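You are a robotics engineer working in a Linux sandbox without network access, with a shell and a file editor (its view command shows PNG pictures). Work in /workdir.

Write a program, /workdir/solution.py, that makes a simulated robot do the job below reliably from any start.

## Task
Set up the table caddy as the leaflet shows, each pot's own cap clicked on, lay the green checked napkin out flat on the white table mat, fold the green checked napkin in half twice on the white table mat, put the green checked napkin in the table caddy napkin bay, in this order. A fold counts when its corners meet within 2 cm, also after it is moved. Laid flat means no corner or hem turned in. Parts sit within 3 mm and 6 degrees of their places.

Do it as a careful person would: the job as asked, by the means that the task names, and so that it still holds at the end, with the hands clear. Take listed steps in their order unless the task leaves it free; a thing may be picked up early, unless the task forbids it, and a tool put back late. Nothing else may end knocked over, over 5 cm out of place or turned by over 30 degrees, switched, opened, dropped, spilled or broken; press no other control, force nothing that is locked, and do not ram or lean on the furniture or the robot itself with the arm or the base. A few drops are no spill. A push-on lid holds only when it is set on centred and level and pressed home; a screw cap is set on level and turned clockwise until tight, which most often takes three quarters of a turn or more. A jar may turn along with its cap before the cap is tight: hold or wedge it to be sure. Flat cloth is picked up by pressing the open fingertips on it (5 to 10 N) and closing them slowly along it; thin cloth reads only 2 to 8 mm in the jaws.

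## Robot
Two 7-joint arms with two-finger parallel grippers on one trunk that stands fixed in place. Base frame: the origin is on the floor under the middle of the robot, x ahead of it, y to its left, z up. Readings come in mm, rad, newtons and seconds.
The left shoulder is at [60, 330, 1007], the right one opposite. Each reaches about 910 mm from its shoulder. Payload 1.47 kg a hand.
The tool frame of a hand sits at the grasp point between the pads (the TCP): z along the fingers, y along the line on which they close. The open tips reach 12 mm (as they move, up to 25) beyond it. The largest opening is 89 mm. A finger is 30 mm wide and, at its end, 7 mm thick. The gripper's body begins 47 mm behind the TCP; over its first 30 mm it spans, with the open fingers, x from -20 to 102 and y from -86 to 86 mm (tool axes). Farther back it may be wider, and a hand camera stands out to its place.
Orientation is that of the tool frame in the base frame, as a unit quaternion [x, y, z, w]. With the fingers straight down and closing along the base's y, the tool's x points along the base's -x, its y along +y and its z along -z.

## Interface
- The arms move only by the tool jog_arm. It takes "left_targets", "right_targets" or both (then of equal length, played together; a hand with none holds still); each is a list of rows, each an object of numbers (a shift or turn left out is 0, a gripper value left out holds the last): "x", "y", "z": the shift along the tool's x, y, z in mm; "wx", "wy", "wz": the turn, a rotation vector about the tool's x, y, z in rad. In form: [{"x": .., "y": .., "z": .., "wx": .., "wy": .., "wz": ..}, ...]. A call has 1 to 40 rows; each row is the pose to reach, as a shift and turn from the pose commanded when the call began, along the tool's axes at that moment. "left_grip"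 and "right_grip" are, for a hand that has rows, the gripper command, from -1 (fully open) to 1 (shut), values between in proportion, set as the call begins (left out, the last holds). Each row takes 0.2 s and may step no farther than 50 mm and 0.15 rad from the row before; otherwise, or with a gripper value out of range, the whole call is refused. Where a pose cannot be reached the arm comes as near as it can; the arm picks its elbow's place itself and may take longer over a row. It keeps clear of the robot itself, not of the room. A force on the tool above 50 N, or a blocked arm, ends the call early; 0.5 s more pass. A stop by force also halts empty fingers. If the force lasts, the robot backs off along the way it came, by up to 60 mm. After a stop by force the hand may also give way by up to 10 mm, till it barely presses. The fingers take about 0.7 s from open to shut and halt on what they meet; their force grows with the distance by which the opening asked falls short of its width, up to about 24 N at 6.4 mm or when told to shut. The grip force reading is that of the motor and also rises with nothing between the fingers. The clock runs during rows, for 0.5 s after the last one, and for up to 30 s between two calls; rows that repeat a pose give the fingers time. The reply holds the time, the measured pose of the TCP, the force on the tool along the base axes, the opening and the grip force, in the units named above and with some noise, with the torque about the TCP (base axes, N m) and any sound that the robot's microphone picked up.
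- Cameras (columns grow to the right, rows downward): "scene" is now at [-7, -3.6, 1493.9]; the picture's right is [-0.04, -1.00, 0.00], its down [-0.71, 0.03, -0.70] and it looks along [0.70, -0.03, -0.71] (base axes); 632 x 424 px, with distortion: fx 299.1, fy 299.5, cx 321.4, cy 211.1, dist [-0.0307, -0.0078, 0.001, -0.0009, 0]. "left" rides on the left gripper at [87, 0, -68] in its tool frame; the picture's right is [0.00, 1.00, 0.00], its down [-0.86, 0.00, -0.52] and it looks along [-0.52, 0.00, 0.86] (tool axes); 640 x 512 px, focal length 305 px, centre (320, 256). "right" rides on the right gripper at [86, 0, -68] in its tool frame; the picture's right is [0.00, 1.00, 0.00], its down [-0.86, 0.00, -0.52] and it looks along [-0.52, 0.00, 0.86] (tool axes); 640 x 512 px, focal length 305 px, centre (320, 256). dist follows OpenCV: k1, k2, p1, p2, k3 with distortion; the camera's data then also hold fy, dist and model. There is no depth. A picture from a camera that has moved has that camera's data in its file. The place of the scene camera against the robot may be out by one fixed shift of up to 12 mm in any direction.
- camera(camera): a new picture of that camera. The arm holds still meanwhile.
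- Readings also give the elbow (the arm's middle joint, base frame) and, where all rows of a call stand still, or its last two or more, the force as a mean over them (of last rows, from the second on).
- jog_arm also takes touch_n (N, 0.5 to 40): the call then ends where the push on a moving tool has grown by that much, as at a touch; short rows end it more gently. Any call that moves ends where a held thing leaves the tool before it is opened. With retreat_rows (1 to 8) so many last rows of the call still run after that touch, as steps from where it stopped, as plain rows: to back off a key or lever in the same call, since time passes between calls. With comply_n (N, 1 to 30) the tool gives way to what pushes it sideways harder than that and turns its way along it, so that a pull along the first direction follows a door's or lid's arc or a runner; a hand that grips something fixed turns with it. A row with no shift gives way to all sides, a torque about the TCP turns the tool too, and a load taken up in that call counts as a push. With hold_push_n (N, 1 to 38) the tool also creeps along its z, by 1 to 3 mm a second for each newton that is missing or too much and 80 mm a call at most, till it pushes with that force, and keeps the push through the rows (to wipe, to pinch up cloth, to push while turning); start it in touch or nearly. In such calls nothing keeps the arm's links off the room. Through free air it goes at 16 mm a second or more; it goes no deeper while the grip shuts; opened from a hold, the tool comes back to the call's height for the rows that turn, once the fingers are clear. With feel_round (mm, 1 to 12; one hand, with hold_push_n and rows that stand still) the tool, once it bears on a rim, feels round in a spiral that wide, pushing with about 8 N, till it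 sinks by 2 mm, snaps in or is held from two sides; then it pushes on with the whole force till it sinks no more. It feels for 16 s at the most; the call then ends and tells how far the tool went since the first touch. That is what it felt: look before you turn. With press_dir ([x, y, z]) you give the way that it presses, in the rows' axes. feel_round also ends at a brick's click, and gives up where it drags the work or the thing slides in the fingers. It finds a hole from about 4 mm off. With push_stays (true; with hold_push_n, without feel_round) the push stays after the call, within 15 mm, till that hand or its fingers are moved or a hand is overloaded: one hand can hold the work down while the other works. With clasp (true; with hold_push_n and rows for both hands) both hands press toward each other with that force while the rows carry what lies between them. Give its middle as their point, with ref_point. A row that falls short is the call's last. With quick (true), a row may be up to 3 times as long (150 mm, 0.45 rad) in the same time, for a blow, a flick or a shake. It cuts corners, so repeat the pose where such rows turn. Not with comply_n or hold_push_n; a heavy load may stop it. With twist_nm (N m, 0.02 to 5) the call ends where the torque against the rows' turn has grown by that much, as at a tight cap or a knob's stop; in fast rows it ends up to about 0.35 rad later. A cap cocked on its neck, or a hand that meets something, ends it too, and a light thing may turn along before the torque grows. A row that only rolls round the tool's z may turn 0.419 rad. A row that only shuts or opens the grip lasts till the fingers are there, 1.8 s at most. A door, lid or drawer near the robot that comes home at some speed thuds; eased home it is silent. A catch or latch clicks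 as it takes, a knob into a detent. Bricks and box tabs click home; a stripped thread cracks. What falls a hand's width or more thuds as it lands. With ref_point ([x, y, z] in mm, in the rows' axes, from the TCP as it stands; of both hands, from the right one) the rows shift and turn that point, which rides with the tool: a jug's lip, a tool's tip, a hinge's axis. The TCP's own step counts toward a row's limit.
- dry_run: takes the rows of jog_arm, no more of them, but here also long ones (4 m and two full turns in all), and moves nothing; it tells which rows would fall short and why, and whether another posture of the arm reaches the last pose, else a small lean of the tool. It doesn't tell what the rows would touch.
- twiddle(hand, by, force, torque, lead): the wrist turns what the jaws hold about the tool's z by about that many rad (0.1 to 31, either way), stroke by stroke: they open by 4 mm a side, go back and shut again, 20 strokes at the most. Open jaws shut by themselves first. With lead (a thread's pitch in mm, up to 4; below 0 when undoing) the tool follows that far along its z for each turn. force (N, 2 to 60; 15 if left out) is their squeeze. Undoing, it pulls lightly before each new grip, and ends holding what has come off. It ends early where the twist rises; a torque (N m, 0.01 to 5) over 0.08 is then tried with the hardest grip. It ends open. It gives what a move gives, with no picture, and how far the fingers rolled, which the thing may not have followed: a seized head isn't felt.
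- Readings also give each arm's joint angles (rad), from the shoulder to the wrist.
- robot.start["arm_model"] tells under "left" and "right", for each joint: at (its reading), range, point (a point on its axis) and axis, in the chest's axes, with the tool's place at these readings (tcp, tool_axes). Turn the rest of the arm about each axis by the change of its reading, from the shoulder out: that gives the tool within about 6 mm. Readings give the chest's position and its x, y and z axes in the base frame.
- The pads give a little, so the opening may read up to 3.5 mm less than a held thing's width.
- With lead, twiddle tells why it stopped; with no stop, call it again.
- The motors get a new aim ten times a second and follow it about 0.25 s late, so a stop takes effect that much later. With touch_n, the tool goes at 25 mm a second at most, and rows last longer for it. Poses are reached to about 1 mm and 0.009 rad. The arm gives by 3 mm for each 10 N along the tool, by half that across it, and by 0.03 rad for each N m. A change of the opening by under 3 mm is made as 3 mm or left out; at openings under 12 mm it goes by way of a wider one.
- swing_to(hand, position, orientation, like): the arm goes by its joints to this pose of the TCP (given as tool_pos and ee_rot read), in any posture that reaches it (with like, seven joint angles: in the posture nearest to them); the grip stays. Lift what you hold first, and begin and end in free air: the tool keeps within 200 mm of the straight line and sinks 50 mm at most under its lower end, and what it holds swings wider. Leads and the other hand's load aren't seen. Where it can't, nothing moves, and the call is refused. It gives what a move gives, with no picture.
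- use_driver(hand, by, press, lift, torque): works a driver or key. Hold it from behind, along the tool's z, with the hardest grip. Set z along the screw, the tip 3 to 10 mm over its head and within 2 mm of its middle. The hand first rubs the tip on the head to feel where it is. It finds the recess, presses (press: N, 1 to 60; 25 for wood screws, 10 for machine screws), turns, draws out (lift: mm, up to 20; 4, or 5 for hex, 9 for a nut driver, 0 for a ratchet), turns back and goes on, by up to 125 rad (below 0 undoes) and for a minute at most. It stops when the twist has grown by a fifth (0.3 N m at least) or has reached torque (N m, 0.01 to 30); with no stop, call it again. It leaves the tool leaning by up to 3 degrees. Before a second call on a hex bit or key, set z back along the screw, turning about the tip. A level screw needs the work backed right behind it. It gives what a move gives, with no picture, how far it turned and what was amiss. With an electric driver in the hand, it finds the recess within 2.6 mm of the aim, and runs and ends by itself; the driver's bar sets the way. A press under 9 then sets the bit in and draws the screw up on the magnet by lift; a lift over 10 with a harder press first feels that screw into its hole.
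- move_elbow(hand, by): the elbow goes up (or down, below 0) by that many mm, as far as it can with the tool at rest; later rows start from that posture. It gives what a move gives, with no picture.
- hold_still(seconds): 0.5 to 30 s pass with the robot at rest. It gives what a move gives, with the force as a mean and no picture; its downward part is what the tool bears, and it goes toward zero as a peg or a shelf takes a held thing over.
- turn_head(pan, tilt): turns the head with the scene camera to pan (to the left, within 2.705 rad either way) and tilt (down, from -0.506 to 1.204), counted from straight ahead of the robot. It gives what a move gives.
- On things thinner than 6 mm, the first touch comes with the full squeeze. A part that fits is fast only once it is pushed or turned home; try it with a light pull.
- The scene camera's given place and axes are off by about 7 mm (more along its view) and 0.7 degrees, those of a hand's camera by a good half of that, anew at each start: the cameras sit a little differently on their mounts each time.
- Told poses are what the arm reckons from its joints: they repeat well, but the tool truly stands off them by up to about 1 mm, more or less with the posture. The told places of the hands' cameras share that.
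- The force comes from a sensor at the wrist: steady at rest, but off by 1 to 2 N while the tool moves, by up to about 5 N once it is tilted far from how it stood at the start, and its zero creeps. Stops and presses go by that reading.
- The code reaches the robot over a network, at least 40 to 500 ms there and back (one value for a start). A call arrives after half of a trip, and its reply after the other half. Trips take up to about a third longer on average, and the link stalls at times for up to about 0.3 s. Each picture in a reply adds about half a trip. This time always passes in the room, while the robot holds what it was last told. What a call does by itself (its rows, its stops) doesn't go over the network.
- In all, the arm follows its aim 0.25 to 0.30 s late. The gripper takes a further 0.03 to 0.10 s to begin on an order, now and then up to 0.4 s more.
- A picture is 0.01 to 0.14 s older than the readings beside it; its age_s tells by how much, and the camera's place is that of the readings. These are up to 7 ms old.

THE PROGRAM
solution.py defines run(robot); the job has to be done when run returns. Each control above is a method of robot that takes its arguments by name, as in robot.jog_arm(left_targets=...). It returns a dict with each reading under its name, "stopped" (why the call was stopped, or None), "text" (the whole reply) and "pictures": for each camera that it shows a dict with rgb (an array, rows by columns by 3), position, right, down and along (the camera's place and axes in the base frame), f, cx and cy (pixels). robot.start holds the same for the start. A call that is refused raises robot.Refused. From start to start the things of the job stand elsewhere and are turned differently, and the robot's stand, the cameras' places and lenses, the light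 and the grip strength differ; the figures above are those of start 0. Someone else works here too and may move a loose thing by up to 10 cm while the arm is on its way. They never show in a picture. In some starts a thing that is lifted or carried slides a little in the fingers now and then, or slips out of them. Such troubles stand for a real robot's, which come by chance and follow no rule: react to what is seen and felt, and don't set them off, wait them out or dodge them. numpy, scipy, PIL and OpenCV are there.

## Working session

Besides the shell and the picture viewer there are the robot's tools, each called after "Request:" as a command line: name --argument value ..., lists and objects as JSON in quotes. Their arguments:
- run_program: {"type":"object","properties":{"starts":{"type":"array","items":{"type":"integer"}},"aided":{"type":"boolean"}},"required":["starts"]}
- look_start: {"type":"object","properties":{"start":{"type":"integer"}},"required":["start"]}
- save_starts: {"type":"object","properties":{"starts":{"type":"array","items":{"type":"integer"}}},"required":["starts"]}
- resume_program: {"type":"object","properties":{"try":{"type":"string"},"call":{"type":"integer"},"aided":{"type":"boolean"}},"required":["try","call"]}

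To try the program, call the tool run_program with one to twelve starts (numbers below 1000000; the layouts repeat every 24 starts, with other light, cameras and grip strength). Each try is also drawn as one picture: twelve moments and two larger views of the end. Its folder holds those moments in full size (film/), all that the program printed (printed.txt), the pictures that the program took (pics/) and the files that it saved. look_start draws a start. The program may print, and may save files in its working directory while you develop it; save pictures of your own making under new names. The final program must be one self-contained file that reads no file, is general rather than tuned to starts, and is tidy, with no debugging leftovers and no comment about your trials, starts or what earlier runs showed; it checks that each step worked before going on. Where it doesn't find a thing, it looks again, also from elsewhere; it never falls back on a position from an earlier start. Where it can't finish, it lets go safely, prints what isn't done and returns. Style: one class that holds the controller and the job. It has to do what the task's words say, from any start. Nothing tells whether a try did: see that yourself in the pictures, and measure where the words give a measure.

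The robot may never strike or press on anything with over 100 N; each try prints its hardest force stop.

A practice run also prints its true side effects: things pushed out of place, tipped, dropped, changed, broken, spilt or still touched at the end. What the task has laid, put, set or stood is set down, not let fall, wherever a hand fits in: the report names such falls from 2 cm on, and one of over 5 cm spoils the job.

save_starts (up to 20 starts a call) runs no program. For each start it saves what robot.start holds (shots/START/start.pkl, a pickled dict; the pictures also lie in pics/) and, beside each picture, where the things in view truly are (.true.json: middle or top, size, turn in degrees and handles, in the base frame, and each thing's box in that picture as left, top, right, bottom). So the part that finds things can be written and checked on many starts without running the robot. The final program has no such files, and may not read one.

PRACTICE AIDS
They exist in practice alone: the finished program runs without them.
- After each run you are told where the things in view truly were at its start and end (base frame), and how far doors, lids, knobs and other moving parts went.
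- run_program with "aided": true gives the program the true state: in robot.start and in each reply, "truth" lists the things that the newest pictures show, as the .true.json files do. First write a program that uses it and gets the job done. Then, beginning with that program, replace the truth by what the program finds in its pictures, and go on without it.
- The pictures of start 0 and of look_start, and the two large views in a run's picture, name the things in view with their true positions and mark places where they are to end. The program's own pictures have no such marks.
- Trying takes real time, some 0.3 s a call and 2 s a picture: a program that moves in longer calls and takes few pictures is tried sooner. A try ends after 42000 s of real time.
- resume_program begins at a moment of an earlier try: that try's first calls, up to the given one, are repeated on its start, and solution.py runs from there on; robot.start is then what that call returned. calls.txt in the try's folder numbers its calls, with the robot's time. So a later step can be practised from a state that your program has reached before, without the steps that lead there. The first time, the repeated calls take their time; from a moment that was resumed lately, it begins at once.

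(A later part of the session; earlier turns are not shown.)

```bash
cd /workdir && cat src/d_caddy.py src/z_job.py
```

```text
    # ------------------------------------------------------------------ finding the caddy and its parts

    def slot(self, index, kind=None):
        """The foot of what tops a well, or of such a thing once it is there."""
        middle, inward = self.caddy
        z = {'well': RIM, 'sunk pot': FLOOR, 'cap': CAP_SEAT}[kind or self.slots[index]]
        return np.r_[middle + (1 - index) * WELL_PITCH * toward(inward + 90), z]

    def bay(self):
        """The middle of the napkin bay."""
        return self.caddy[0] + WELLS_TO_BAY * toward(self.caddy[1])

    def find_caddy(self, pics, least=2):
        """Search for the row of wells, with what stands in them. Returns whether so many tops were found."""
        feet = {'well': RIM, 'sunk pot': FLOOR, 'cap': CAP_SEAT}
        maps = [self.top_map(pics, kind, colour, feet[kind]) for kind, colour in zip(self.slots, COLOURS)]
        best = (0.3, None)
        for inward in range(-60, 61, 2):
            dx, dy = toward(inward + 90) * WELL_PITCH / CELL
            row = np.prod([cv2.warpAffine(m, np.array([[1, 0, k * dy], [0, 1, k * dx]]), m.shape[::-1])
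                           for m, k in zip(maps, (-1, 0, 1))], axis=0) ** (1 / 3)
            if row.max() > best[0]:
                best = (row.max(), (GRID.reshape(-1, 2)[row.argmax()], inward))
        if best[1] is None:
            return False
        before, self.caddy = self.caddy, best[1]
        if any(self.track_caddy(pic, least) for pic in pics):
            return True
        self.caddy = before
        return False

    def track_caddy(self, pic, least):
        """Correct the caddy's place if the picture shows at least so many wells' tops near it."""
        found = {i: self.confirm(pic, self.slots[i], COLOURS[i], self.slot(i)) for i in range(3)}
        found = {i: foot[:2] for i, foot in found.items() if foot is not None}
        if len(found) < least:
            return False
        inward = heading(found[min(found)] - found[max(found)]) - 90 if len(found) > 1 else self.caddy[1]
        self.caddy = (np.mean([xy - (1 - i) * WELL_PITCH * toward(inward + 90) for i, xy in found.items()], axis=0), inward)
        return True

    def find_parts(self, pics):
        """Search for the pots and caps that are still loose."""
        self.parts = {}
        for index, colour in enumerate(COLOURS):
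            pot = self.slot(index)
            for kind in {'well': ('pot', 'cap'), 'sunk pot': ('cap',), 'cap': ()}[self.slots[index]]:
                tops = self.top_map(pics, kind, colour, BOARD)
                tops[np.linalg.norm(GRID - pot[:2], axis=2) < 35] = 0
                best = 0
                for _ in range(5):
                    likeness, foot = tops.max(), np.r_[GRID.reshape(-1, 2)[tops.argmax()], BOARD]
                    tops[np.linalg.norm(GRID - foot[:2], axis=2) < 25] = 0
                    found = [self.match(pic, kind, colour, foot, 10) for pic in pics if likeness > 0.25]
                    merit = likeness * sum(merit for _, merit in found)
                    if merit > best:
                        best, self.parts[kind, colour] = merit, np.median([f for f, m in found if m], axis=0)
                pot = self.parts.get((kind, colour), pot)

    def calibrate(self, pics):
        """Work out how the camera sits on the hand from how the wells and parts agree between pictures."""
        things = [('well', None, self.slot(i)) for i in range(3)] + [(*key, foot) for key, foot in self.parts.items()]
        feet = np.array([foot for _, _, foot in things])
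        tops = np.array([SHAPES[kind][0][-1][1] * UP for kind, _, _ in things])
        for reach in (10, 4):
            sightings = []
            for pic in (self.remounted(p, self.mount) for p in pics):
                found = {i: self.confirm(pic, kind, colour, feet[i], reach) for i, (kind, colour, _) in enumerate(things)
                         if self.in_view(pic, feet[i] + tops[i] + 20 * CIRCLE).all()}
                sightings += [(pic, i, self.project(pic, foot + tops[i])) for i, foot in found.items() if foot is not None]

            def misfit(v):
                points = np.c_[v[6:].reshape(-1, 2), feet[:, 2]] + tops
                return np.concatenate([v[:6] / 15] + [self.project(self.remounted(pic, v[:6]), points[i]) - pixel
                                                      for pic, i, pixel in sightings])

            solution = least_squares(misfit, np.r_[self.mount, feet[:, :2].ravel()], loss='soft_l1', f_scale=0.5).x
            self.mount, feet[:, :2] = solution[:6], solution[6:].reshape(-1, 2)

    def survey(self, need=None):
        """Look at the caddy and the loose parts from three sides, and from elsewhere while one is missing."""
        self.rise([RIGHT], 880)
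        for aside in ((0, 0), (0, -90), (10, 130), (-50, 290)):
            pics = []
            for eye, yaw, lean in (((660, -340, 1060), -70, 31), ((720, -460, 1040), 0, 22), ((690, -270, 1060), 90, 22)):
                self.move({RIGHT: [self.view_from(moved(np.array(eye, float), aside), yaw, lean)]},
                          None if self.carried else WIDE, span=None)
                pics.append(self.look())
            if not self.find_caddy(pics) and (need is None or self.caddy is None):
                continue
            self.find_parts(pics)
            if not self.mount.any():
                self.calibrate(pics)
                pics = [self.remounted(pic, self.mount) for pic in pics]
                self.find_caddy(pics)
                self.find_parts(pics)
            if need is None or need in self.parts:
                return
        raise RuntimeError('the %s was not found' % (' '.join(need[::-1]) if need else 'caddy'))

    # ------------------------------------------------------------------ pots and caps

    def grip_pose(self, point, goal, turn):
        """The least tilted pose that grips a round part at a point and, turned, also reaches its goal."""
        for tilt in range(0, 36, 2):
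            for swerve in (0, -15, 15, -30, -45, -60):
                yaw = self.board_yaw + swerve
                ends = [pose(p, p[2], a, tilt * toward(a)) for p, a in ((point, yaw), (goal, yaw + turn))]
                if all(self.posture(RIGHT, raised(q, dz))[0] < 618 for q in ends for dz in (0, 90)):
                    return ends[0]
        raise RuntimeError('a part is out of reach')

    def wanted_turn(self, pic=None, colour=None, foot=None, usual=None):
        """How far a part is to be turned: from the board's way to the caddy's, a cap with its holes in line."""
        usual = self.caddy[1] + 90 - self.board_yaw if usual is None else usual
        if pic is None:
            return usual
        holes = self.caddy[1] - 90 - self.hole_heading(pic, colour, foot)
        return usual + wrap(holes - usual, 360 / CAP_HOLES[colour][0])

    def held_foot(self):
        tcp, turn = self.frame(RIGHT)
        return tcp + turn.apply(self.carried[0])

    def carrying_pose(self, foot, turn=0.):
        """The pose that brings the held part's foot to a place, turned about the vertical."""
        q = self.at(RIGHT)
        q = pose(foot, foot[2], q[3] + turn, np.linalg.norm(q[4:]) * toward(heading(q[4:]) + turn))
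        return moved(q, attitude(q).apply(TIP * UP - self.carried[0]))

    def check_held(self):
        if not 30 < self.width(RIGHT) < 40:
            raise RuntimeError('the part is not in the fingers')

    def pick_part(self, kind, colour):
        """Grip a loose pot or cap. Returns how far it is to be turned."""
        if (kind, colour) not in self.parts:
            self.survey((kind, colour))
        foot = self.parts.pop((kind, colour))
        hold = (27 if kind == 'pot' else 2) * UP
        goal = self.slot(COLOURS.index(colour), 'sunk pot' if kind == 'pot' else 'cap') + hold
        turn = self.wanted_turn()
        q = self.grip_pose(foot + hold, goal, turn)
        hover = pose(q, foot[2] + (100 if kind == 'pot' else 75), q[3], q[4:])
        self.rise([RIGHT], 850)
        self.move({RIGHT: [pose(q, max(hover[2], 850), q[3], q[4:]), hover]}, 58, span=None)
        pic = self.look()
        foot = self.confirm(pic, kind, colour, foot, 8, 12)
        if foot is None:
            raise RuntimeError(f'the {colour} {kind} is not where it was seen')
        level = min((TABLE, BOARD, RIM), key=lambda z: abs(z - foot[2]))
        if abs(level - foot[2]) < 5:
            foot = pic['eye'] + (foot - pic['eye']) * (level - pic['eye'][2]) / (foot[2] - pic['eye'][2])
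            foot = self.fit(pic, kind, foot, 3)[0]
        if kind == 'cap':
            turn = self.wanted_turn(pic, colour, foot)
        q = self.grip_pose(foot + hold, goal, turn)
        q = raised(q, 0 if kind == 'pot' else 13 * np.sin(np.radians(np.linalg.norm(q[4:]))))
        self.move({RIGHT: [raised(q, 45 if kind == 'pot' else 24)]}, step=30, span=None)
        if kind == 'pot':
            blocked = self.shift({RIGHT: q[:3] - self.at(RIGHT)[:3]}, 8, touch_n=5)
        else:
            self.shift({RIGHT: q[:3] - self.at(RIGHT)[:3] - (8 if foot[2] < RIM + 5 else 0) * UP}, 12, touch_n=3)
            blocked = self.at(RIGHT)[2] > q[2] + 5
            if foot[2] < RIM + 5:
                self.shift({RIGHT: 3.5 * UP})
        if blocked:
            raise RuntimeError(f'the fingers met something above the {colour} {kind}')
        self.grip(RIGHT, 0)
        self.check_held()
        tcp, tool = self.frame(RIGHT)
        self.carried = (tool.inv().apply(foot - tcp) * [1, 0, 1], q)
        return turn

    def carry(self, foot, turn, low):
        """Take the held part to a place, at the low height where no pot stands in the way."""
        start = self.held_foot()
        way = np.linspace(start[:2], foot[:2], 30)
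        pots = [xy for (kind, _), xy in self.parts.items() if kind == 'pot']
        pots += [self.slot(i) for i in range(3) if self.slots[i] != 'well']
        z = 826 if any(gap(p, pot) < 50 for p in way for pot in pots) else low
        self.move({RIGHT: [self.carrying_pose(np.r_[start[:2], max(z, start[2])]),
                           self.carrying_pose(np.r_[foot[:2], z], turn)]}, step=35, span=None)
        self.check_held()

    def seat_part(self, kind, colour, turn):
        """Put the held pot in its well, or the held cap on its pot, and let go."""
        index = COLOURS.index(colour)
        rim, seat, push = (RIM, FLOOR, 6) if kind == 'pot' else (FLOOR + 60, CAP_SEAT + 1, 13)
        yaw = self.at(RIGHT)[3] + turn - self.caddy[1]
        for _ in range(4):
            aim = yaw + self.caddy[1]
            self.carry(self.slot(index)[:2] - 34 * toward(aim), aim - self.at(RIGHT)[3], rim + 20)
            pic = self.look()
            target = self.confirm(pic, self.slots[index], colour, self.slot(index), 9)
            if target is None:
                self.survey()
                self.move({RIGHT: [pose(self.slot(index), 900, aim, np.linalg.norm(self.carried[1][4:]) * toward(aim))]}, span=None)
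                continue
            self.track_caddy(pic, 1)
            foot, support = self.fit(pic, kind, self.held_foot(), 6, 9)
            if support > 0.25:
                tcp, tool = self.frame(RIGHT)
                self.carried = (tool.inv().apply(foot - tcp), self.carried[1])
            turn = self.wanted_turn(pic, colour, foot, 0.) if kind == 'cap' else 0.
            self.move({RIGHT: [self.carrying_pose(np.r_[target[:2], z], turn) for z in (foot[2], rim + 4)]}, step=25, span=None)
            self.shift({RIGHT: np.r_[target[:2], seat - 4] - self.held_foot()}, 9, touch_n=push)
            if self.held_foot()[2] > seat + 4:
                self.shift({RIGHT: 0 * UP}, 2, hold_push_n=max(push, 10), press_dir=self.press_down(RIGHT), feel_round=4)
            self.check_held()
            if self.held_foot()[2] < seat + 4:
                self.grip(RIGHT, 52)
                self.carried = None
                return
        raise RuntimeError(f'the {colour} {kind} did not go into its place')

    def put_pot(self, colour):
        index = COLOURS.index(colour)
        self.seat_part('pot', colour, self.pick_part('pot', colour))
        self.rise([RIGHT], 850)
        if self.confirm(self.look(), 'sunk pot', colour, self.slot(index, 'sunk pot'), 6) is None:
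            raise RuntimeError(f'the {colour} pot is not standing in its well')
        self.slots[index] = 'sunk pot'

    def put_cap(self, colour):
        """Set a cap on its pot, turn its holes in line and press it till it clicks."""
        index = COLOURS.index(colour)
        turn = self.pick_part('cap', colour)
        self.heard_snap = False
        self.seat_part('cap', colour, turn)
        q = self.at(RIGHT)
        for tries_left in (2, 1, 0):
            self.rise([RIGHT], 860)
            pic = self.look()
            foot = self.confirm(pic, 'cap', colour, self.slot(index, 'cap') + UP, 6)
            if foot is None:
                raise RuntimeError(f'the {colour} cap is not sitting on its pot')
            turn = self.wanted_turn(pic, colour, foot, 0.)
            if abs(turn) < 3.5 or not tries_left:
                break
            self.move({RIGHT: [pose(foot, q[2] + dz, q[3], q[4:]) for dz in (30, 0)]}, step=25, span=None)
            self.grip(RIGHT, 0)
            q = pose(foot, q[2], q[3] + turn, np.linalg.norm(q[4:]) * toward(heading(q[4:]) + turn))
            self.move({RIGHT: [q]}, span=None)
            self.grip(RIGHT, 52)
        self.move({RIGHT: [pose(foot, foot[2] + dz, q[3]) for dz in (45, 19)]}, 0, step=25, span=625, wait=2)
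        for force in (30, 40, 40):
            self.shift({RIGHT: -24 * UP}, 14, touch_n=force)
            pressed = self.at(RIGHT)[2] < CAP_SEAT + 18
            if self.heard_snap:
                break
        self.rise([RIGHT], 860)
        if not (self.heard_snap and pressed):
            self.parts['cap', colour] = foot
            raise RuntimeError(f'the {colour} cap did not click on')
        self.slots[index] = 'cap'

    # ------------------------------------------------------------------ the job

    def let_go(self):
        """Set down what the hands hold and take them clear."""
        if self.carried and self.width(RIGHT) > 30:
            taken = self.carried[1]
            self.rise([RIGHT], 860)
            self.move({RIGHT: [pose(taken, 860, taken[3], taken[4:]), raised(taken, 18)]}, span=None)
            self.shift({RIGHT: -30 * UP}, 8, touch_n=4)
        self.carried = None
        for hand, other in (HANDS, HANDS[::-1]):
            if self.holds_cloth(hand) and self.at(hand)[2] > TABLE + 70:
                self.withdraw(other)
                self.heap_on_mat(hand)
        self.shift({h: 0 * UP for h in HANDS}, grip=58)
        self.rise(HANDS, 880)
        self.park(LEFT)

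    def attempt(self, step, tries, *args):
        """Do a step; if it goes wrong, let go and start it over from a new look."""
        for tried in range(tries):
            try:
                if tried:
                    self.let_go()
                return step(*args)
            except RuntimeError as trouble:
                print('Trouble:', trouble)
        raise RuntimeError('giving up')

    def set_up_caddy(self):
        self.park(LEFT)
        self.swing(RIGHT, self.view_from((660, -340, 1060), -70))
        self.attempt(self.survey, 2)
        if ('pot', 'white') in self.parts and ('pot', 'green') in self.parts:
            self.board_yaw = np.clip(heading(self.parts['pot', 'green'] - self.parts['pot', 'white']), -25, 25)
        for step in (self.put_pot, self.put_cap):
            for colour in COLOURS:
                self.attempt(step, 5, colour)
        self.park(RIGHT)

    def do_napkin(self):
        """Spread, fold and put away the napkin; whatever goes wrong, it is spread anew."""
        self.done = 1
        for step in (self.lay_flat, self.fold_twice, self.put_in_bay):
            step()
            self.done += 1

    def run(self):
        try:
            self.set_up_caddy()
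            self.attempt(self.do_napkin, 8)
        except RuntimeError:
            print('Not done:', ', '.join(STEPS[self.done:]))
            with suppress(RuntimeError):
                self.attempt(self.let_go, 2)
        else:
            print('Done.')


def run(robot):
    CaddyJob(robot).run()
```

```bash
cd /workdir && cat src/e_cloth_sight.py src/f_cloth_hands.py
```

```text
    # ------------------------------------------------------------------ finding the mat and the napkin

    def look_down(self, place):
        """A picture from over a place, or from as near to it as the right hand gets."""
        view = self.view_from(np.r_[np.clip(place, (560, -250), (700, 130)), 1130], 45)
        try:
            self.move({RIGHT: [view]}, WIDE, span=618)
        except RuntimeError:
            self.swing(RIGHT, view)
        return self.look()

    def find_mat(self):
        """Find the middle of the mat and, before it, the table's front edge."""
        for place in ((660, 80), (700, -40), (600, 130)):
            pic = self.look_down(place)
            plan, shown = self.plan_view(pic, pic['log'], TABLE)
            red, green, blue = np.moveaxis(plan, 2, 0)
            shown &= green < red + 0.1
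            wood, bright = np.percentile((blue - red)[shown], 20), np.percentile(green[shown], 90)
            white = (blue - red > wood + 0.3) & (green > bright - 0.45)
            size = int(MAT / CELL) | 1
            fits = cv2.blur((white - 0.5) * shown, (size, size), borderType=cv2.BORDER_CONSTANT)
            mat = GRID.reshape(-1, 2)[fits.argmax()]
            x, y = np.arange(-100, -12, 0.5) + mat[0] - MAT / 2, np.arange(-MAT / 2, MAT / 2, 4) + mat[1]
            points = np.stack(np.meshgrid(x, y, TABLE), -1)[:, :, 0]
            points = points[self.in_view(pic, points).all(1)]
            if fits.max() > 0.25 and len(points) > 10:
                steps = np.diff(gaussian_filter1d(self.sample(pic['log'], self.project(pic, points)), 2, axis=1), axis=1)
                self.mat, self.edge = mat, x[np.median(np.linalg.norm(steps, axis=2), axis=0).argmax()] + 0.25
                return
        raise RuntimeError('the mat was not found')

    def green_outline(self, pic):
        """The rim of the largest green patch, anticlockwise, and the share of it that is hidden; or None."""
        plan, shown = self.plan_view(pic, pic['log'][..., 1] - pic['log'][..., 0], TABLE + 3)
        cap = self.slot(COLOURS.index('green'), 'cap') + 7 * UP
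        behind = pic['eye'] + (cap - pic['eye']) * (TABLE - pic['eye'][2]) / (cap[2] - pic['eye'][2])
        for spot in np.linspace(cap, behind, 4):
            plan[np.linalg.norm(GRID - spot[:2], axis=2) < 26] = 0
        shown &= GRID[..., 0] > self.edge - 30
        if np.sum(shown & (plan > 0.12)) < 500:
            return None
        green = shown & (plan > np.percentile(plan[shown & (plan > 0.12)], 75) - 0.24)
        green = cv2.morphologyEx(green.astype(np.uint8), cv2.MORPH_OPEN, np.ones((3, 3)))
        green = cv2.morphologyEx(green, cv2.MORPH_CLOSE, cv2.getStructuringElement(cv2.MORPH_ELLIPSE, (13, 13)))
        rim = max(cv2.findContours(green, cv2.RETR_EXTERNAL, cv2.CHAIN_APPROX_NONE)[0], key=cv2.contourArea)
        if cv2.contourArea(rim) * CELL ** 2 < 0.06 * NAPKIN ** 2:
            return None
        rows, columns = rim[:, 0, 1], rim[:, 0, 0]
        return GRID[rows, columns], 1 - cv2.erode(shown.astype(np.uint8), np.ones((5, 5)))[rows, columns].mean()

    def see_napkin(self, place):
        """A picture of the whole napkin and its outline; looks from elsewhere if it isn't at the place."""
        others = [self.mat, self.mat + (0, 200), self.mat - (150, 0), self.bay()]
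        best = None
        while True:
            pic = self.look_down(np.subtract(place, (20, 15)))
            found = self.green_outline(pic)
            if found and (best is None or found[1] < best[2]):
                first, best = best is None, (pic, *found)
                if first and found[1] > 0.2:
                    place = found[0].mean(0)
                    continue
            if best:
                return best[:2]
            if not others:
                raise RuntimeError('the napkin was not found')
            place = others.pop(0)

    @staticmethod
    def inner_point(outline):
        """A point well inside an outline."""
        middles = (outline + np.roll(outline, len(outline) // 2, axis=0))[::4] / 2
        return max(middles, key=lambda point: cv2.pointPolygonTest(outline.astype(np.float32), tuple(point), True))

    @staticmethod
    def walk(outline, start, distance):
        """The point of an outline that far from its point near start, anticlockwise if above 0."""
        ahead = np.roll(outline, -np.argmin(np.linalg.norm(outline - start, axis=1)), axis=0)[::1 if distance > 0 else -1]
        return ahead[np.argmax(np.linalg.norm(ahead - start, axis=1) >= abs(distance))]

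    def tips(self, outline):
        """The outline's tips as (place, direction they point in), the most promising first."""
        middle, found = outline.mean(0), []
        for tip in cv2.convexHull(outline.astype(np.float32))[:, 0].astype(float):
            out = tip - (self.walk(outline, tip, 45) + self.walk(outline, tip, -45)) / 2
            found.append((np.linalg.norm(out) + 0.1 * gap(tip, middle) + 8 * unit(out)[0], tip, heading(out)))
        found.sort(key=lambda entry: -entry[0])
        return [(tip, way) for i, (_, tip, way) in enumerate(found) if all(gap(tip, other) > 40 for _, other, _ in found[:i])]

    @staticmethod
    def extremes(outline):
        """An outline's outermost points: near and far, each left and right."""
        return outline[(outline @ np.array([[-1, -1, 1, 1], [1, -1, 1, -1]])).argmax(0)].reshape(2, 2, 2)

    def has_stripe(self, pic, hem, outward):
        """Whether a pale stripe of the check runs along outside the green at these points."""
        offsets = np.arange(-42, 14.)
        points = hem[:, None] + offsets[:, None] * outward
        colours = np.median(self.sample(pic['log'], self.project(pic, np.dstack([points, np.full(points.shape[:2], TABLE + 2)]))), axis=0)
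        stripe, band, beyond = colours[colours[offsets < -5, 0].argmax()], colours[offsets == 5][0], colours[-1]
        return np.abs(band - stripe).max() < min(0.17, np.abs(band - beyond).max())

    def corners(self, pic, outline):
        """A four-cornered outline's near and far corners, each left and right, and how far each is cut off."""
        box = cv2.boxPoints(cv2.minAreaRect(outline.astype(np.float32))).astype(float)
        box = box[np.argsort([heading(corner - box.mean(0)) for corner in box])]
        lines = []
        for a, b in zip(box, np.roll(box, -1, axis=0)):
            length, along = gap(a, b), unit(b - a)
            outward = np.array([along[1], -along[0]])
            s, d = (outline - a) @ along, (outline - a) @ outward
            steps = np.arange(22, length - 21, 3.)
            depth = median_filter([d[np.abs(s - step) < 2.5].max() for step in steps], 7) + CELL / 2
            stripe = STRIPE * self.has_stripe(pic, a + steps[:, None] * along + depth[:, None] * outward, outward)
            for end in (steps < 80, steps > length - 80):
                slope, offset = np.polyfit(steps[end], depth[end], 1)
                normal = unit(outward - slope * along)
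                lines.append((*normal, normal @ (a + offset * outward), stripe))
        pairs = np.roll(lines, 1, axis=0).reshape(4, 2, 4)
        green, whole = (np.linalg.solve(pairs[..., :2], pairs[..., 2:3] + k * pairs[..., 3:])[..., 0] for k in (0, 1))
        cut = np.linalg.norm(green[:, None] - outline, axis=2).min(1)
        return whole[[[3, 0], [2, 1]],], cut[[[3, 0], [2, 1]],]

    def inspect(self, place, width, length, slack=40, cut=40):
        """Find the corners of the napkin, which has to lie there as such a rectangle. Returns the picture and outline."""
        pic, outline = self.see_napkin(place)
        short, long = sorted(cv2.minAreaRect(outline.astype(np.float32))[1])
        if short > 0.7 * HALF and cv2.contourArea(outline.astype(np.float32)) > 0.7 * short * long:
            self.napkin, cuts = self.corners(pic, outline)
            widths, lengths = (np.linalg.norm(np.diff(self.napkin, axis=axis), axis=2) for axis in (1, 0))
            if max(np.abs(widths - width).max(), np.abs(lengths - length).max()) < slack and cuts.max() < cut:
                return pic, outline
        raise RuntimeError('the napkin does not lie as it should')

    def check_fold(self, pic, outline, z, longest, cut):
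        """Check by the folded napkin's whole rim, pale stripes included, that no layer stands out or is tucked in."""
        plan, shown = self.plan_view(pic, pic['log'][..., 1] - pic['log'][..., 0], z)
        green = cv2.fillPoly(np.zeros(plan.shape, np.uint8), [np.rint((outline - GRID[0, 0]) / CELL).astype(np.int32)[:, ::-1]], 1)
        beyond = cv2.distanceTransform(1 - green, cv2.DIST_L2, 3) * CELL
        ground, stripe = np.median(plan[shown & (beyond > 14) & (beyond < 22)]), np.percentile(plan[green > 0], 12)
        whole = green | ((plan > (ground + stripe) / 2) & (beyond < 16))
        whole = cv2.morphologyEx(cv2.morphologyEx(whole, cv2.MORPH_CLOSE, np.ones((5, 5))), cv2.MORPH_OPEN, np.ones((3, 3)))
        rim = max(cv2.findContours(whole, cv2.RETR_EXTERNAL, cv2.CHAIN_APPROX_NONE)[0], key=cv2.contourArea)
        rim = rim[:, 0].astype(np.float32) * CELL
        box = cv2.minAreaRect(rim)
        cuts = np.linalg.norm(cv2.boxPoints(box)[:, None] - rim, axis=2).min(1)
        if abs(min(box[1]) - HALF - 3) > 11 or max(box[1]) > longest or cuts.max() > cut:
            raise RuntimeError("the folded napkin's corners do not meet")

    # ------------------------------------------------------------------ handling cloth

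    @staticmethod
    def standing(xy, yaw, lean):
        """The pose that stands the fingertips on the table."""
        q = pose(xy, TABLE + 1, yaw, lean)
        return raised(q, np.abs(attitude(q).as_matrix()[2, :2]) @ (15, 7))

    def leans(self, hand, xy, way):
        """The leans along a given way with which the fingers reach a place on the table, the least first."""
        return [lean for lean in sorted(range(-25, 58), key=abs)
                if self.posture(hand, self.standing(xy, way, lean * toward(way)))[0] < 614]

    def least_lean(self, hand, xy, way):
        leans = self.leans(hand, xy, way)
        if not leans or xy[0] < self.edge + 5:
            raise RuntimeError('the napkin is out of reach')
        return leans[0]

    def hover(self, spots, opening):
        self.move({h: [raised(q, 85), raised(q, 14)] for h, q in spots.items()}, opening, span=640)

    def press_on(self, hands, force):
        """Stand the hands' fingertips on the cloth under them. Returns the options that keep up the push."""
        for hand in hands:
            self.shift({hand: -40 * UP}, touch_n=3.5)
        push = {'hold_push_n': force, 'press_dir': unit(np.mean([self.press_down(h) for h in hands], axis=0)).tolist()}
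        self.shift({h: 0 * UP for h in hands}, 3, **push)
        return push

    def pinch(self, spots, opening=44):
        """Pinch up the cloth at each hand's (place, yaw), in a ridge along that yaw."""
        poses = {}
        for hand, (xy, yaw) in spots.items():
            outward = heading(xy - SHOULDER[hand][:2])
            yaw = outward + np.clip(wrap(yaw - outward), -150, 150)
            poses[hand] = self.standing(xy, yaw, self.least_lean(hand, xy, yaw) * toward(yaw))
        self.hover(poses, opening)
        for hand in spots:
            self.shift({hand: 0 * UP}, grip=0, **self.press_on([hand], 7))
        self.shift({h: 25 * UP for h in spots}, 2, 0)
        self.check_cloth(spots)

    def holds_cloth(self, hand):
        return 0.8 <= self.width(hand) < 22

    def check_cloth(self, hands):
        if not all(self.holds_cloth(hand) for hand in hands):
            raise RuntimeError('the napkin is not in the fingers')

    def drag(self, paths):
        """Slide the cloth over the table under the fingertips."""
        self.hover({h: path[0] for h, path in paths.items()}, 0)
        push = self.press_on(paths, 6)
        paths = {h: [raised(q, self.at(h)[2] - path[0][2]) for q in path[1:]] for h, path in paths.items()}
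        self.move(paths, step=14, span=None, **push)
        self.rise(paths, TABLE + 85)

    def slide(self, ends, way, yaws):
        """Slide the cloth from one place to another under each hand, the fingers leaning a given way."""
        lean = max(self.least_lean(h, xy, way) for h in ends for xy in ends[h]) * toward(way)
        self.drag({h: [self.standing(xy, yaws[h], lean) for xy in ends[h]] for h in ends})

    @staticmethod
    def abreast(x, y, z, apart, yaws):
        """Poses for both hands side by side."""
        return [pose((x, y + SIDE[hand] * apart / 2), z, yaw) for hand, yaw in zip(HANDS, yaws)]

    def carry_cloth(self, pairs, step=48, span=605):
        """Take both hands, with the cloth in them, through pairs of poses."""
        self.move(dict(zip(HANDS, zip(*pairs))), step=step, span=span)
        self.check_cloth(HANDS)

    def stretch(self, most):
        """Draw the hands apart till the cloth is taut. Returns how far apart they are then."""
        between = self.at(LEFT)[:3] - self.at(RIGHT)[:3]
        each = (most - np.linalg.norm(between)) / 2
        self.shift({h: SIDE[h] * each * unit(between) for h in HANDS}, int(each / 5), touch_n=3)
        self.check_cloth(HANDS)
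        return gap(self.at(LEFT), self.at(RIGHT))

    def slanted(self, hand, place, tilt, splay, yaw, turn=0):
        """A pose whose pads keep a hem level and along y, the fingers tipped forward and splayed left; then turned."""
        return self.pose_of(hand, np.array(place, float), Rotation.from_euler('xyz', [splay, -tilt, turn], degrees=True)
                            * Rotation.from_euler('xz', [180, yaw], degrees=True))

    def scoop(self, places):
        """Take the hem that hangs over the table's edge by its faces, with each hand at its (y, splay, yaw)."""
        lower_tip = np.array(LOWER_TIP) + (self.edge, TABLE)
        paths = {}
        for hand, (y, splay, yaw) in sorted(places.items(), reverse=True):
            tips = lower_tip + SCOOP_OPENING / 2 * toward(SCOOP_TILT) + (4 - splay / 4) * toward(SCOOP_TILT - 90)
            paths[hand] = [self.slanted(hand, (x, y, z), SCOOP_TILT, splay, yaw) for x, z in tips]
            self.swing(hand, raised(paths[hand][0], 70), SCOOP_POSTURE[hand] + [0.6 + SIDE[hand] * np.radians(yaw)])
        self.move({h: path[:1] for h, path in paths.items()}, SCOOP_OPENING, span=None)
        self.move({h: path[1:] for h, path in paths.items()}, step=12, span=None)
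        self.shift({h: 0 * UP for h in places}, grip=0)
        self.check_cloth(places)

    def heap_on_mat(self, hand):
        """Lower the cloth that hangs from one hand onto the mat and let go of it."""
        x, y = self.mat - (60, 0)
        self.move({hand: [pose(self.at(hand), 1150, self.at(hand)[3]), pose((x, y), 1150, 60), pose((x, y + 90), 785, 60)]})
        self.withdraw(hand)
```

```bash
cd /workdir && cat src/g_napkin.py
```

```text
    # ------------------------------------------------------------------ laying the napkin flat

    def lane(self):
        """The y of the flat napkin's middle: as near the mat's as the caddy leaves room for."""
        middle, inward = self.caddy
        side = max((middle + depth * toward(inward) + 107 * toward(inward + 90))[1] for depth in (-40, 242))
        return max(self.mat[1] + 5, side + HALF + 12)

    def take_tip(self, tips, outline):
        """Lift the napkin with the left hand by the first tip that it reaches, else by an inner point."""
        inner = self.inner_point(outline)
        spots = [(tip - 20 * toward(way), way - 30) for tip, way in tips] + [(inner, heading(inner - SHOULDER[LEFT][:2]))]
        self.park(RIGHT)
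        for xy, yaw in spots:
            if xy[0] > self.edge + 20 and 0 < xy[1] < 430 and self.leans(LEFT, xy, yaw):
                self.pinch({LEFT: (xy, yaw)})
                return self.move({LEFT: [pose(xy - 45 * toward(yaw + 30), 900, self.at(LEFT)[3])]})
        raise RuntimeError('the napkin is out of reach')

    def trail(self, twist):
        """Trail the napkin from the left hand over the mat, like a kite. Returns its outline and its tail."""
        x, y = self.mat - (75, 0)
        self.move({LEFT: [pose((x, y + dy), z, yaw + twist) for dy, z, yaw in
                          ((-150, 1180, 65), (-120, 1140, 65), (20, 1080, 65), (295, 770, 60))]})
        self.check_cloth([LEFT])
        _, outline = self.see_napkin(self.mat + (-55, 35))
        return outline, outline[np.linalg.norm(outline - self.at(LEFT)[:2], axis=1).argmax()]

    def open_out(self, outline, tail):
        """Hold the kite's far hem too and lay the napkin down away from the robot, which bares a second corner."""
        along = unit(self.walk(outline, tail, 90) - self.walk(outline, tail, 20))
        self.pinch({RIGHT: (self.walk(outline, tail, 88) + 15 * toward(heading(along) + 90), heading(along))}, 50)
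        y, yaws = self.mat[1] + 60, (30, 10)
        self.carry_cloth([[moved(self.at(h), (-15, 0, 120)) for h in HANDS], self.abreast(610, y, 1050, 290, yaws)])
        apart = self.stretch(420) - 8
        self.carry_cloth([self.abreast(self.edge + dx, y + dy, z, apart, yaws) for dx, dy, z in
                          ((-25, 0, 1010), (-25, 0, 950), (95, 0, 890), (275, 10, 805), (325, 10, 795))], 38)
        self.move({RIGHT: [moved(self.at(RIGHT), (-25, -10, 60))]}, 60, wait=1)

    def take_second_corner(self):
        _, outline = self.see_napkin(self.mat + (-25, 15))
        corner = outline[outline[:, 0].argmin()]
        if abs(gap(corner, self.at(LEFT)) - 300) > 80:
            raise RuntimeError('no second corner is bare')
        hem = heading(self.walk(outline, corner, -110) - self.walk(outline, corner, -20))
        self.pinch({RIGHT: (corner + 12 * toward(hem) + 23 * toward(hem - 90), hem)})
        self.hold_up({LEFT: (-60, -20, 150), RIGHT: (20, -60, 150)})

    def hold_up(self, lifts):
        """Lift the napkin by two corners and check by the hem between them that they are neighbours."""
        self.carry_cloth([[moved(self.at(h), lifts[h]) for h in HANDS], self.abreast(700, self.lane() + 25, 1085, 260, (90, 90))])
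        if not 270 < self.stretch(350) < 340:
            raise RuntimeError('the napkin is not held by two neighbouring corners')

    def take_two_corners(self, outline):
        """Work a crumpled or folded napkin into both hands. The tail of a kite is always a corner."""
        tips, twists = self.tips(outline), []
        for _ in range(8):
            if not self.holds_cloth(LEFT):
                self.take_tip(tips, outline)
                twists = [0, -12, 12, 0]
            outline, tail = self.trail(twists.pop(0))
            length = gap(tail, self.at(LEFT))
            try:
                if length > NAPKIN + 7:
                    self.open_out(outline, tail)
                    return self.take_second_corner()
            except RuntimeError as trouble:
                if not (self.holds_cloth(LEFT) and twists):
                    raise
                print('Trouble:', trouble)
            if length > NAPKIN - 33 and twists:
                self.withdraw(RIGHT)
                self.move({LEFT: [pose(self.mat + (-75, 150), 1120, 65)]})
            else:
                self.withdraw(LEFT)
                tips = sorted(self.tips(outline), key=lambda tip: gap(tip[0], tail))
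        raise RuntimeError('the napkin would not open')

    def take_near_corners(self, outline):
        """Lift a napkin that lies open, but not flat, by its near corners."""
        near, far = self.extremes(outline)
        across = unit(near[0] - near[1])
        self.pinch({h: (near[i] + 28 * unit(far[i] - near[i]) - 18 * SIDE[h] * across, heading(across))
                    for i, h in enumerate(HANDS)})
        self.hold_up({h: (40, 0, 150) for h in HANDS})

    def lay_toward_robot(self):
        """Lay the napkin down from two held corners and let these hang off the table's edge, where they straighten."""
        apart = gap(self.at(LEFT), self.at(RIGHT)) - 5

        def poses(*way):
            return [self.abreast(self.edge + dx, self.lane() + np.interp(dx, (0, 300), (LAY_END, 25)), z, apart, (90, 90))
                    for dx, z in way]

        self.carry_cloth(poses((375, 1070), (372, 1052)), 25)
        self.carry_cloth(poses((255, 1000), (20, 775), (-10, 756)), 35)
        self.move(dict(zip(HANDS, zip(*poses((-38, 765), (-33, 830), (92, 900))))), 36, 30, wait=1)
        self.park(LEFT)

    def pull_onto_mat(self):
        far = self.extremes(self.see_napkin((self.edge + 150, self.lane()))[1])[1]
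        if gap(*far) < HALF:
            raise RuntimeError('the napkin did not spread')
        across = unit(far[0] - far[1])
        ahead = toward(heading(across) - 90)
        goal = np.array([self.mat[0] - MAT / 2 + NAPKIN - 17, self.lane()])
        half = gap(*far) / 2 - 24
        self.slide({h: (corner - 24 * (ahead + SIDE[h] * across), goal + (0, SIDE[h] * half))
                    for h, corner in zip(HANDS, far)}, 14, {h: 14 for h in HANDS})
        self.park(LEFT)

    def lay_flat(self):
        """Lift the napkin by two corners, from wherever it lies, and lay it out on the mat."""
        if self.mat is None:
            self.find_mat()
        _, outline = self.see_napkin(self.mat + (0, 200))
        inner = self.inner_point(outline)
        if inner[1] < 0:
            self.pinch({RIGHT: (inner, heading(inner - SHOULDER[RIGHT][:2]))})
            self.heap_on_mat(RIGHT)
            _, outline = self.see_napkin(self.mat)
        if cv2.contourArea(outline.astype(np.float32)) > 0.7 * NAPKIN ** 2 and self.relays < 2:
            self.relays += 1
            self.take_near_corners(outline)
        else:
            self.relays = 0
            self.take_two_corners(outline)
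        self.lay_toward_robot()
        self.pull_onto_mat()
        self.inspect((self.mat[0], self.lane()), NAPKIN, NAPKIN, 18, 8.5)
        if np.abs(self.napkin - self.mat).max() > MAT / 2 + 20:
            raise RuntimeError('the napkin is not on the mat')

    # ------------------------------------------------------------------ folding it and putting it away

    def fold_once(self):
        """Lift the napkin by the middles of its sides, so that it hangs doubled, and lay it down so."""
        sides = self.napkin.mean(0)
        across = unit(sides[0] - sides[1])
        self.pinch({h: (side - 20 * SIDE[h] * across, heading(across)) for h, side in zip(HANDS, sides)})
        apart = gap(self.at(LEFT), self.at(RIGHT))

        def poses(*way):
            return [[moved(q, (0, 0, 0, 0, lean)) for q in self.abreast(self.mat[0] + dx, self.lane() + 10, z, apart, (90, 90))]
                    for dx, z, lean in way]

        self.carry_cloth([[raised(self.at(h), 150) for h in HANDS]]
                         + poses((65, 915, 0), (55, 880, 0), (-55, 790, 30), (-145, 750, 30)), 28, 625)
        self.move(dict(zip(HANDS, zip(*poses((-180, 775, 30), (-185, 830, 30), (-115, 900, 0))))), 30, 25, wait=1)
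        self.park(LEFT)

    def turn_strip(self, y):
        """Slide the once folded napkin round till its right end points at the robot."""
        left, right = self.napkin.mean(0)
        start, goal = (left + right) / 2, np.array([self.edge + HALF + 25, y])
        half, way = gap(left, right) / 2 - 32, heading(left - right)
        paths = {LEFT: [], RIGHT: []}
        for share in np.linspace(0, 1, 10):
            middle = start + (goal - start) * (min(share * 4, 1), share) + (0, 35 * np.sin(np.pi * share))
            yaw = way * (1 - share)
            for hand, lean in ((LEFT, min(77 * share, 35) * toward(yaw)), (RIGHT, (0, 25))):
                paths[hand].append(self.standing(middle + SIDE[hand] * half * toward(yaw), yaw, lean))
        self.drag(paths)
        self.park(LEFT)

    def hang_over_edge(self, y):
        """Slide the strip till its near end hangs a little over the table's edge, square to it."""
        near, far = self.napkin
        across = unit(near[0] - near[1])
        half = gap(*near) / 2 - 22
        self.slide({h: (near[i] + 42 * unit(far[i] - near[i]) - 22 * SIDE[h] * across,
                        (self.edge - OVERHANG + 42, y + SIDE[h] * half)) for i, h in enumerate(HANDS)},
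                   0, {h: SIDE[h] * 90 for h in HANDS})
        self.park(LEFT)

    def fold_again(self):
        """Carry the strip's near corners, which hang over the table's edge, onto the far ones."""
        near, far = self.napkin
        styles = {h: (SPLAY[h], SIDE[h] * 90) for h in HANDS}
        self.scoop({h: (near[i][1] - 17 * SIDE[h], *styles[h]) for i, h in enumerate(HANDS)})
        ends = {h: np.array([far[i][0] - TAB_FALL, self.at(h)[1] + far[1][1] - near[1][1], TABLE + 20]) for i, h in enumerate(HANDS)}
        tilt = next((t for t in range(10, SCOOP_TILT) if all(
            self.posture(h, self.slanted(h, ends[h] + (12, 0, 0), t, *styles[h]))[0] < 622 for h in HANDS)), SCOOP_TILT)
        paths = {h: [self.slanted(h, ends[h] + (self.at(h)[:3] - ends[h]) * (1 - share, 1 - share, 0) + height * UP,
                                  SCOOP_TILT + (tilt - SCOOP_TILT) * min(share / 0.6, 1), *styles[h])
                     for share, height in ((0.12, 40), (0.36, 110), (0.54, 112), (0.88, 36), (1, 0))] for h in HANDS}
        self.move(paths, step=22, span=None)
        self.check_cloth(HANDS)
        self.move({h: [moved(paths[h][-1], shift) for shift in ((8, 0, 10), (12, 0, 45), (-30, 0, 110))] for h in HANDS},
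                  24, 20, None, wait=2)
        self.park(LEFT)

    def lift_folded(self):
        """Slide the twice folded napkin to the table's edge and lift it there by its crease."""
        near = self.napkin[0]
        grasp, y = near.mean(0) + 42 * toward(heading(near[0] - near[1]) - 90), self.lane() - 35
        self.slide({RIGHT: (grasp, (self.edge - OVERHANG + 42, y))}, 0, {RIGHT: -90})
        self.inspect((self.edge + 80, y), HALF, HALF)
        self.scoop({RIGHT: (self.napkin[..., 1].mean(), SPLAY[RIGHT], 90)})
        self.move({RIGHT: self.crease_path((58, 832, 25), (123, 927, 0))}, step=25, span=635)

    def crease_path(self, *way):
        """Poses for the hand that holds the crease, each by its distance from the table's edge, height and tilt."""
        return [self.slanted(RIGHT, (self.edge + dx, self.at(RIGHT)[1], z), tilt, SPLAY[RIGHT], 90) for dx, z, tilt in way]

    def settle_fold(self):
        """Let the twice folded napkin hang from its crease, which evens its layers, and lay it back."""
        self.lift_folded()
        self.move({RIGHT: self.crease_path((255, 920, 25), (240, 882, 28), (150, 825, 38), (70, 763, 45))}, step=25, span=635)
        self.move({RIGHT: self.crease_path((45, 785, 45), (35, 870, 40))}, 30, 25, 635, wait=2)

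    def fold_twice(self):
        y = self.lane() - 35
        self.fold_once()
        self.check_fold(*self.inspect((self.mat[0] - 70, self.lane()), NAPKIN, HALF), TABLE + 5, NAPKIN + 8, 18)
        self.turn_strip(y)
        self.inspect((self.edge + 190, y), HALF, NAPKIN)
        self.hang_over_edge(y)
        self.inspect((self.edge + 150, y), HALF, NAPKIN)
        self.fold_again()
        try:
            self.check_fold(*self.inspect((self.edge + 200, y), HALF, HALF), TABLE + 5, HALF + 7, 15)
        except RuntimeError as trouble:
            print('Trouble:', trouble)
            self.inspect((self.edge + 200, y), HALF, HALF)
            self.settle_fold()
            self.check_fold(*self.inspect((self.edge + 130, y), HALF, HALF), TABLE + 5, HALF + 10, 16)

    def over_bay(self, offset, z, tilt):
        """The right hand's pose that far left of the bay's middle, with the crease that it holds along the bay's side."""
        inward = self.caddy[1]
        return self.slanted(RIGHT, np.r_[self.bay() + offset * toward(inward + 90), z], -tilt, SPLAY[RIGHT], 90, inward - 90)

    def put_in_bay(self):
        """Trail the folded napkin by its crease over the caddy's side into the bay."""
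        self.lift_folded()
        for offset, back in ((160, 115), (160, 200), (250, 115), (40, 30), (-150, 115)):
            self.move({RIGHT: [moved(self.over_bay(offset, 1000, 0), -back * toward(self.caddy[1]))]}, step=25, span=635)
            pic = self.look()
            if self.track_caddy(pic, 2) or self.find_caddy([pic], 3):
                break
        else:
            raise RuntimeError('the caddy was not found')
        self.move({RIGHT: [self.over_bay(*way) for way in ((240, 975, 20), (270, 925, 25), (250, 895, 25), (170, 860, 25),
                                                           (90, 815, 28), (20, 790, 28), (-56, 768, 28))]}, step=25, span=635)
        self.check_cloth([RIGHT])
        self.move({RIGHT: [self.over_bay(-68, 795, 28), self.over_bay(-72, 880, 28)]}, 30, 25, 635, wait=2)
        pic, outline = self.inspect(self.bay(), HALF, HALF)
        self.check_fold(pic, outline, FLOOR + 6, HALF + 18, 14.5)
        if not (self.track_caddy(pic, 2) or self.find_caddy([pic], 3)):
            self.survey()
        sides = np.array([toward(self.caddy[1]), toward(self.caddy[1] + 90)])
        if np.abs((outline - self.bay()) @ sides.T).max() > BAY / 2 + 4:
            raise RuntimeError('the napkin is not inside its bay')
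```

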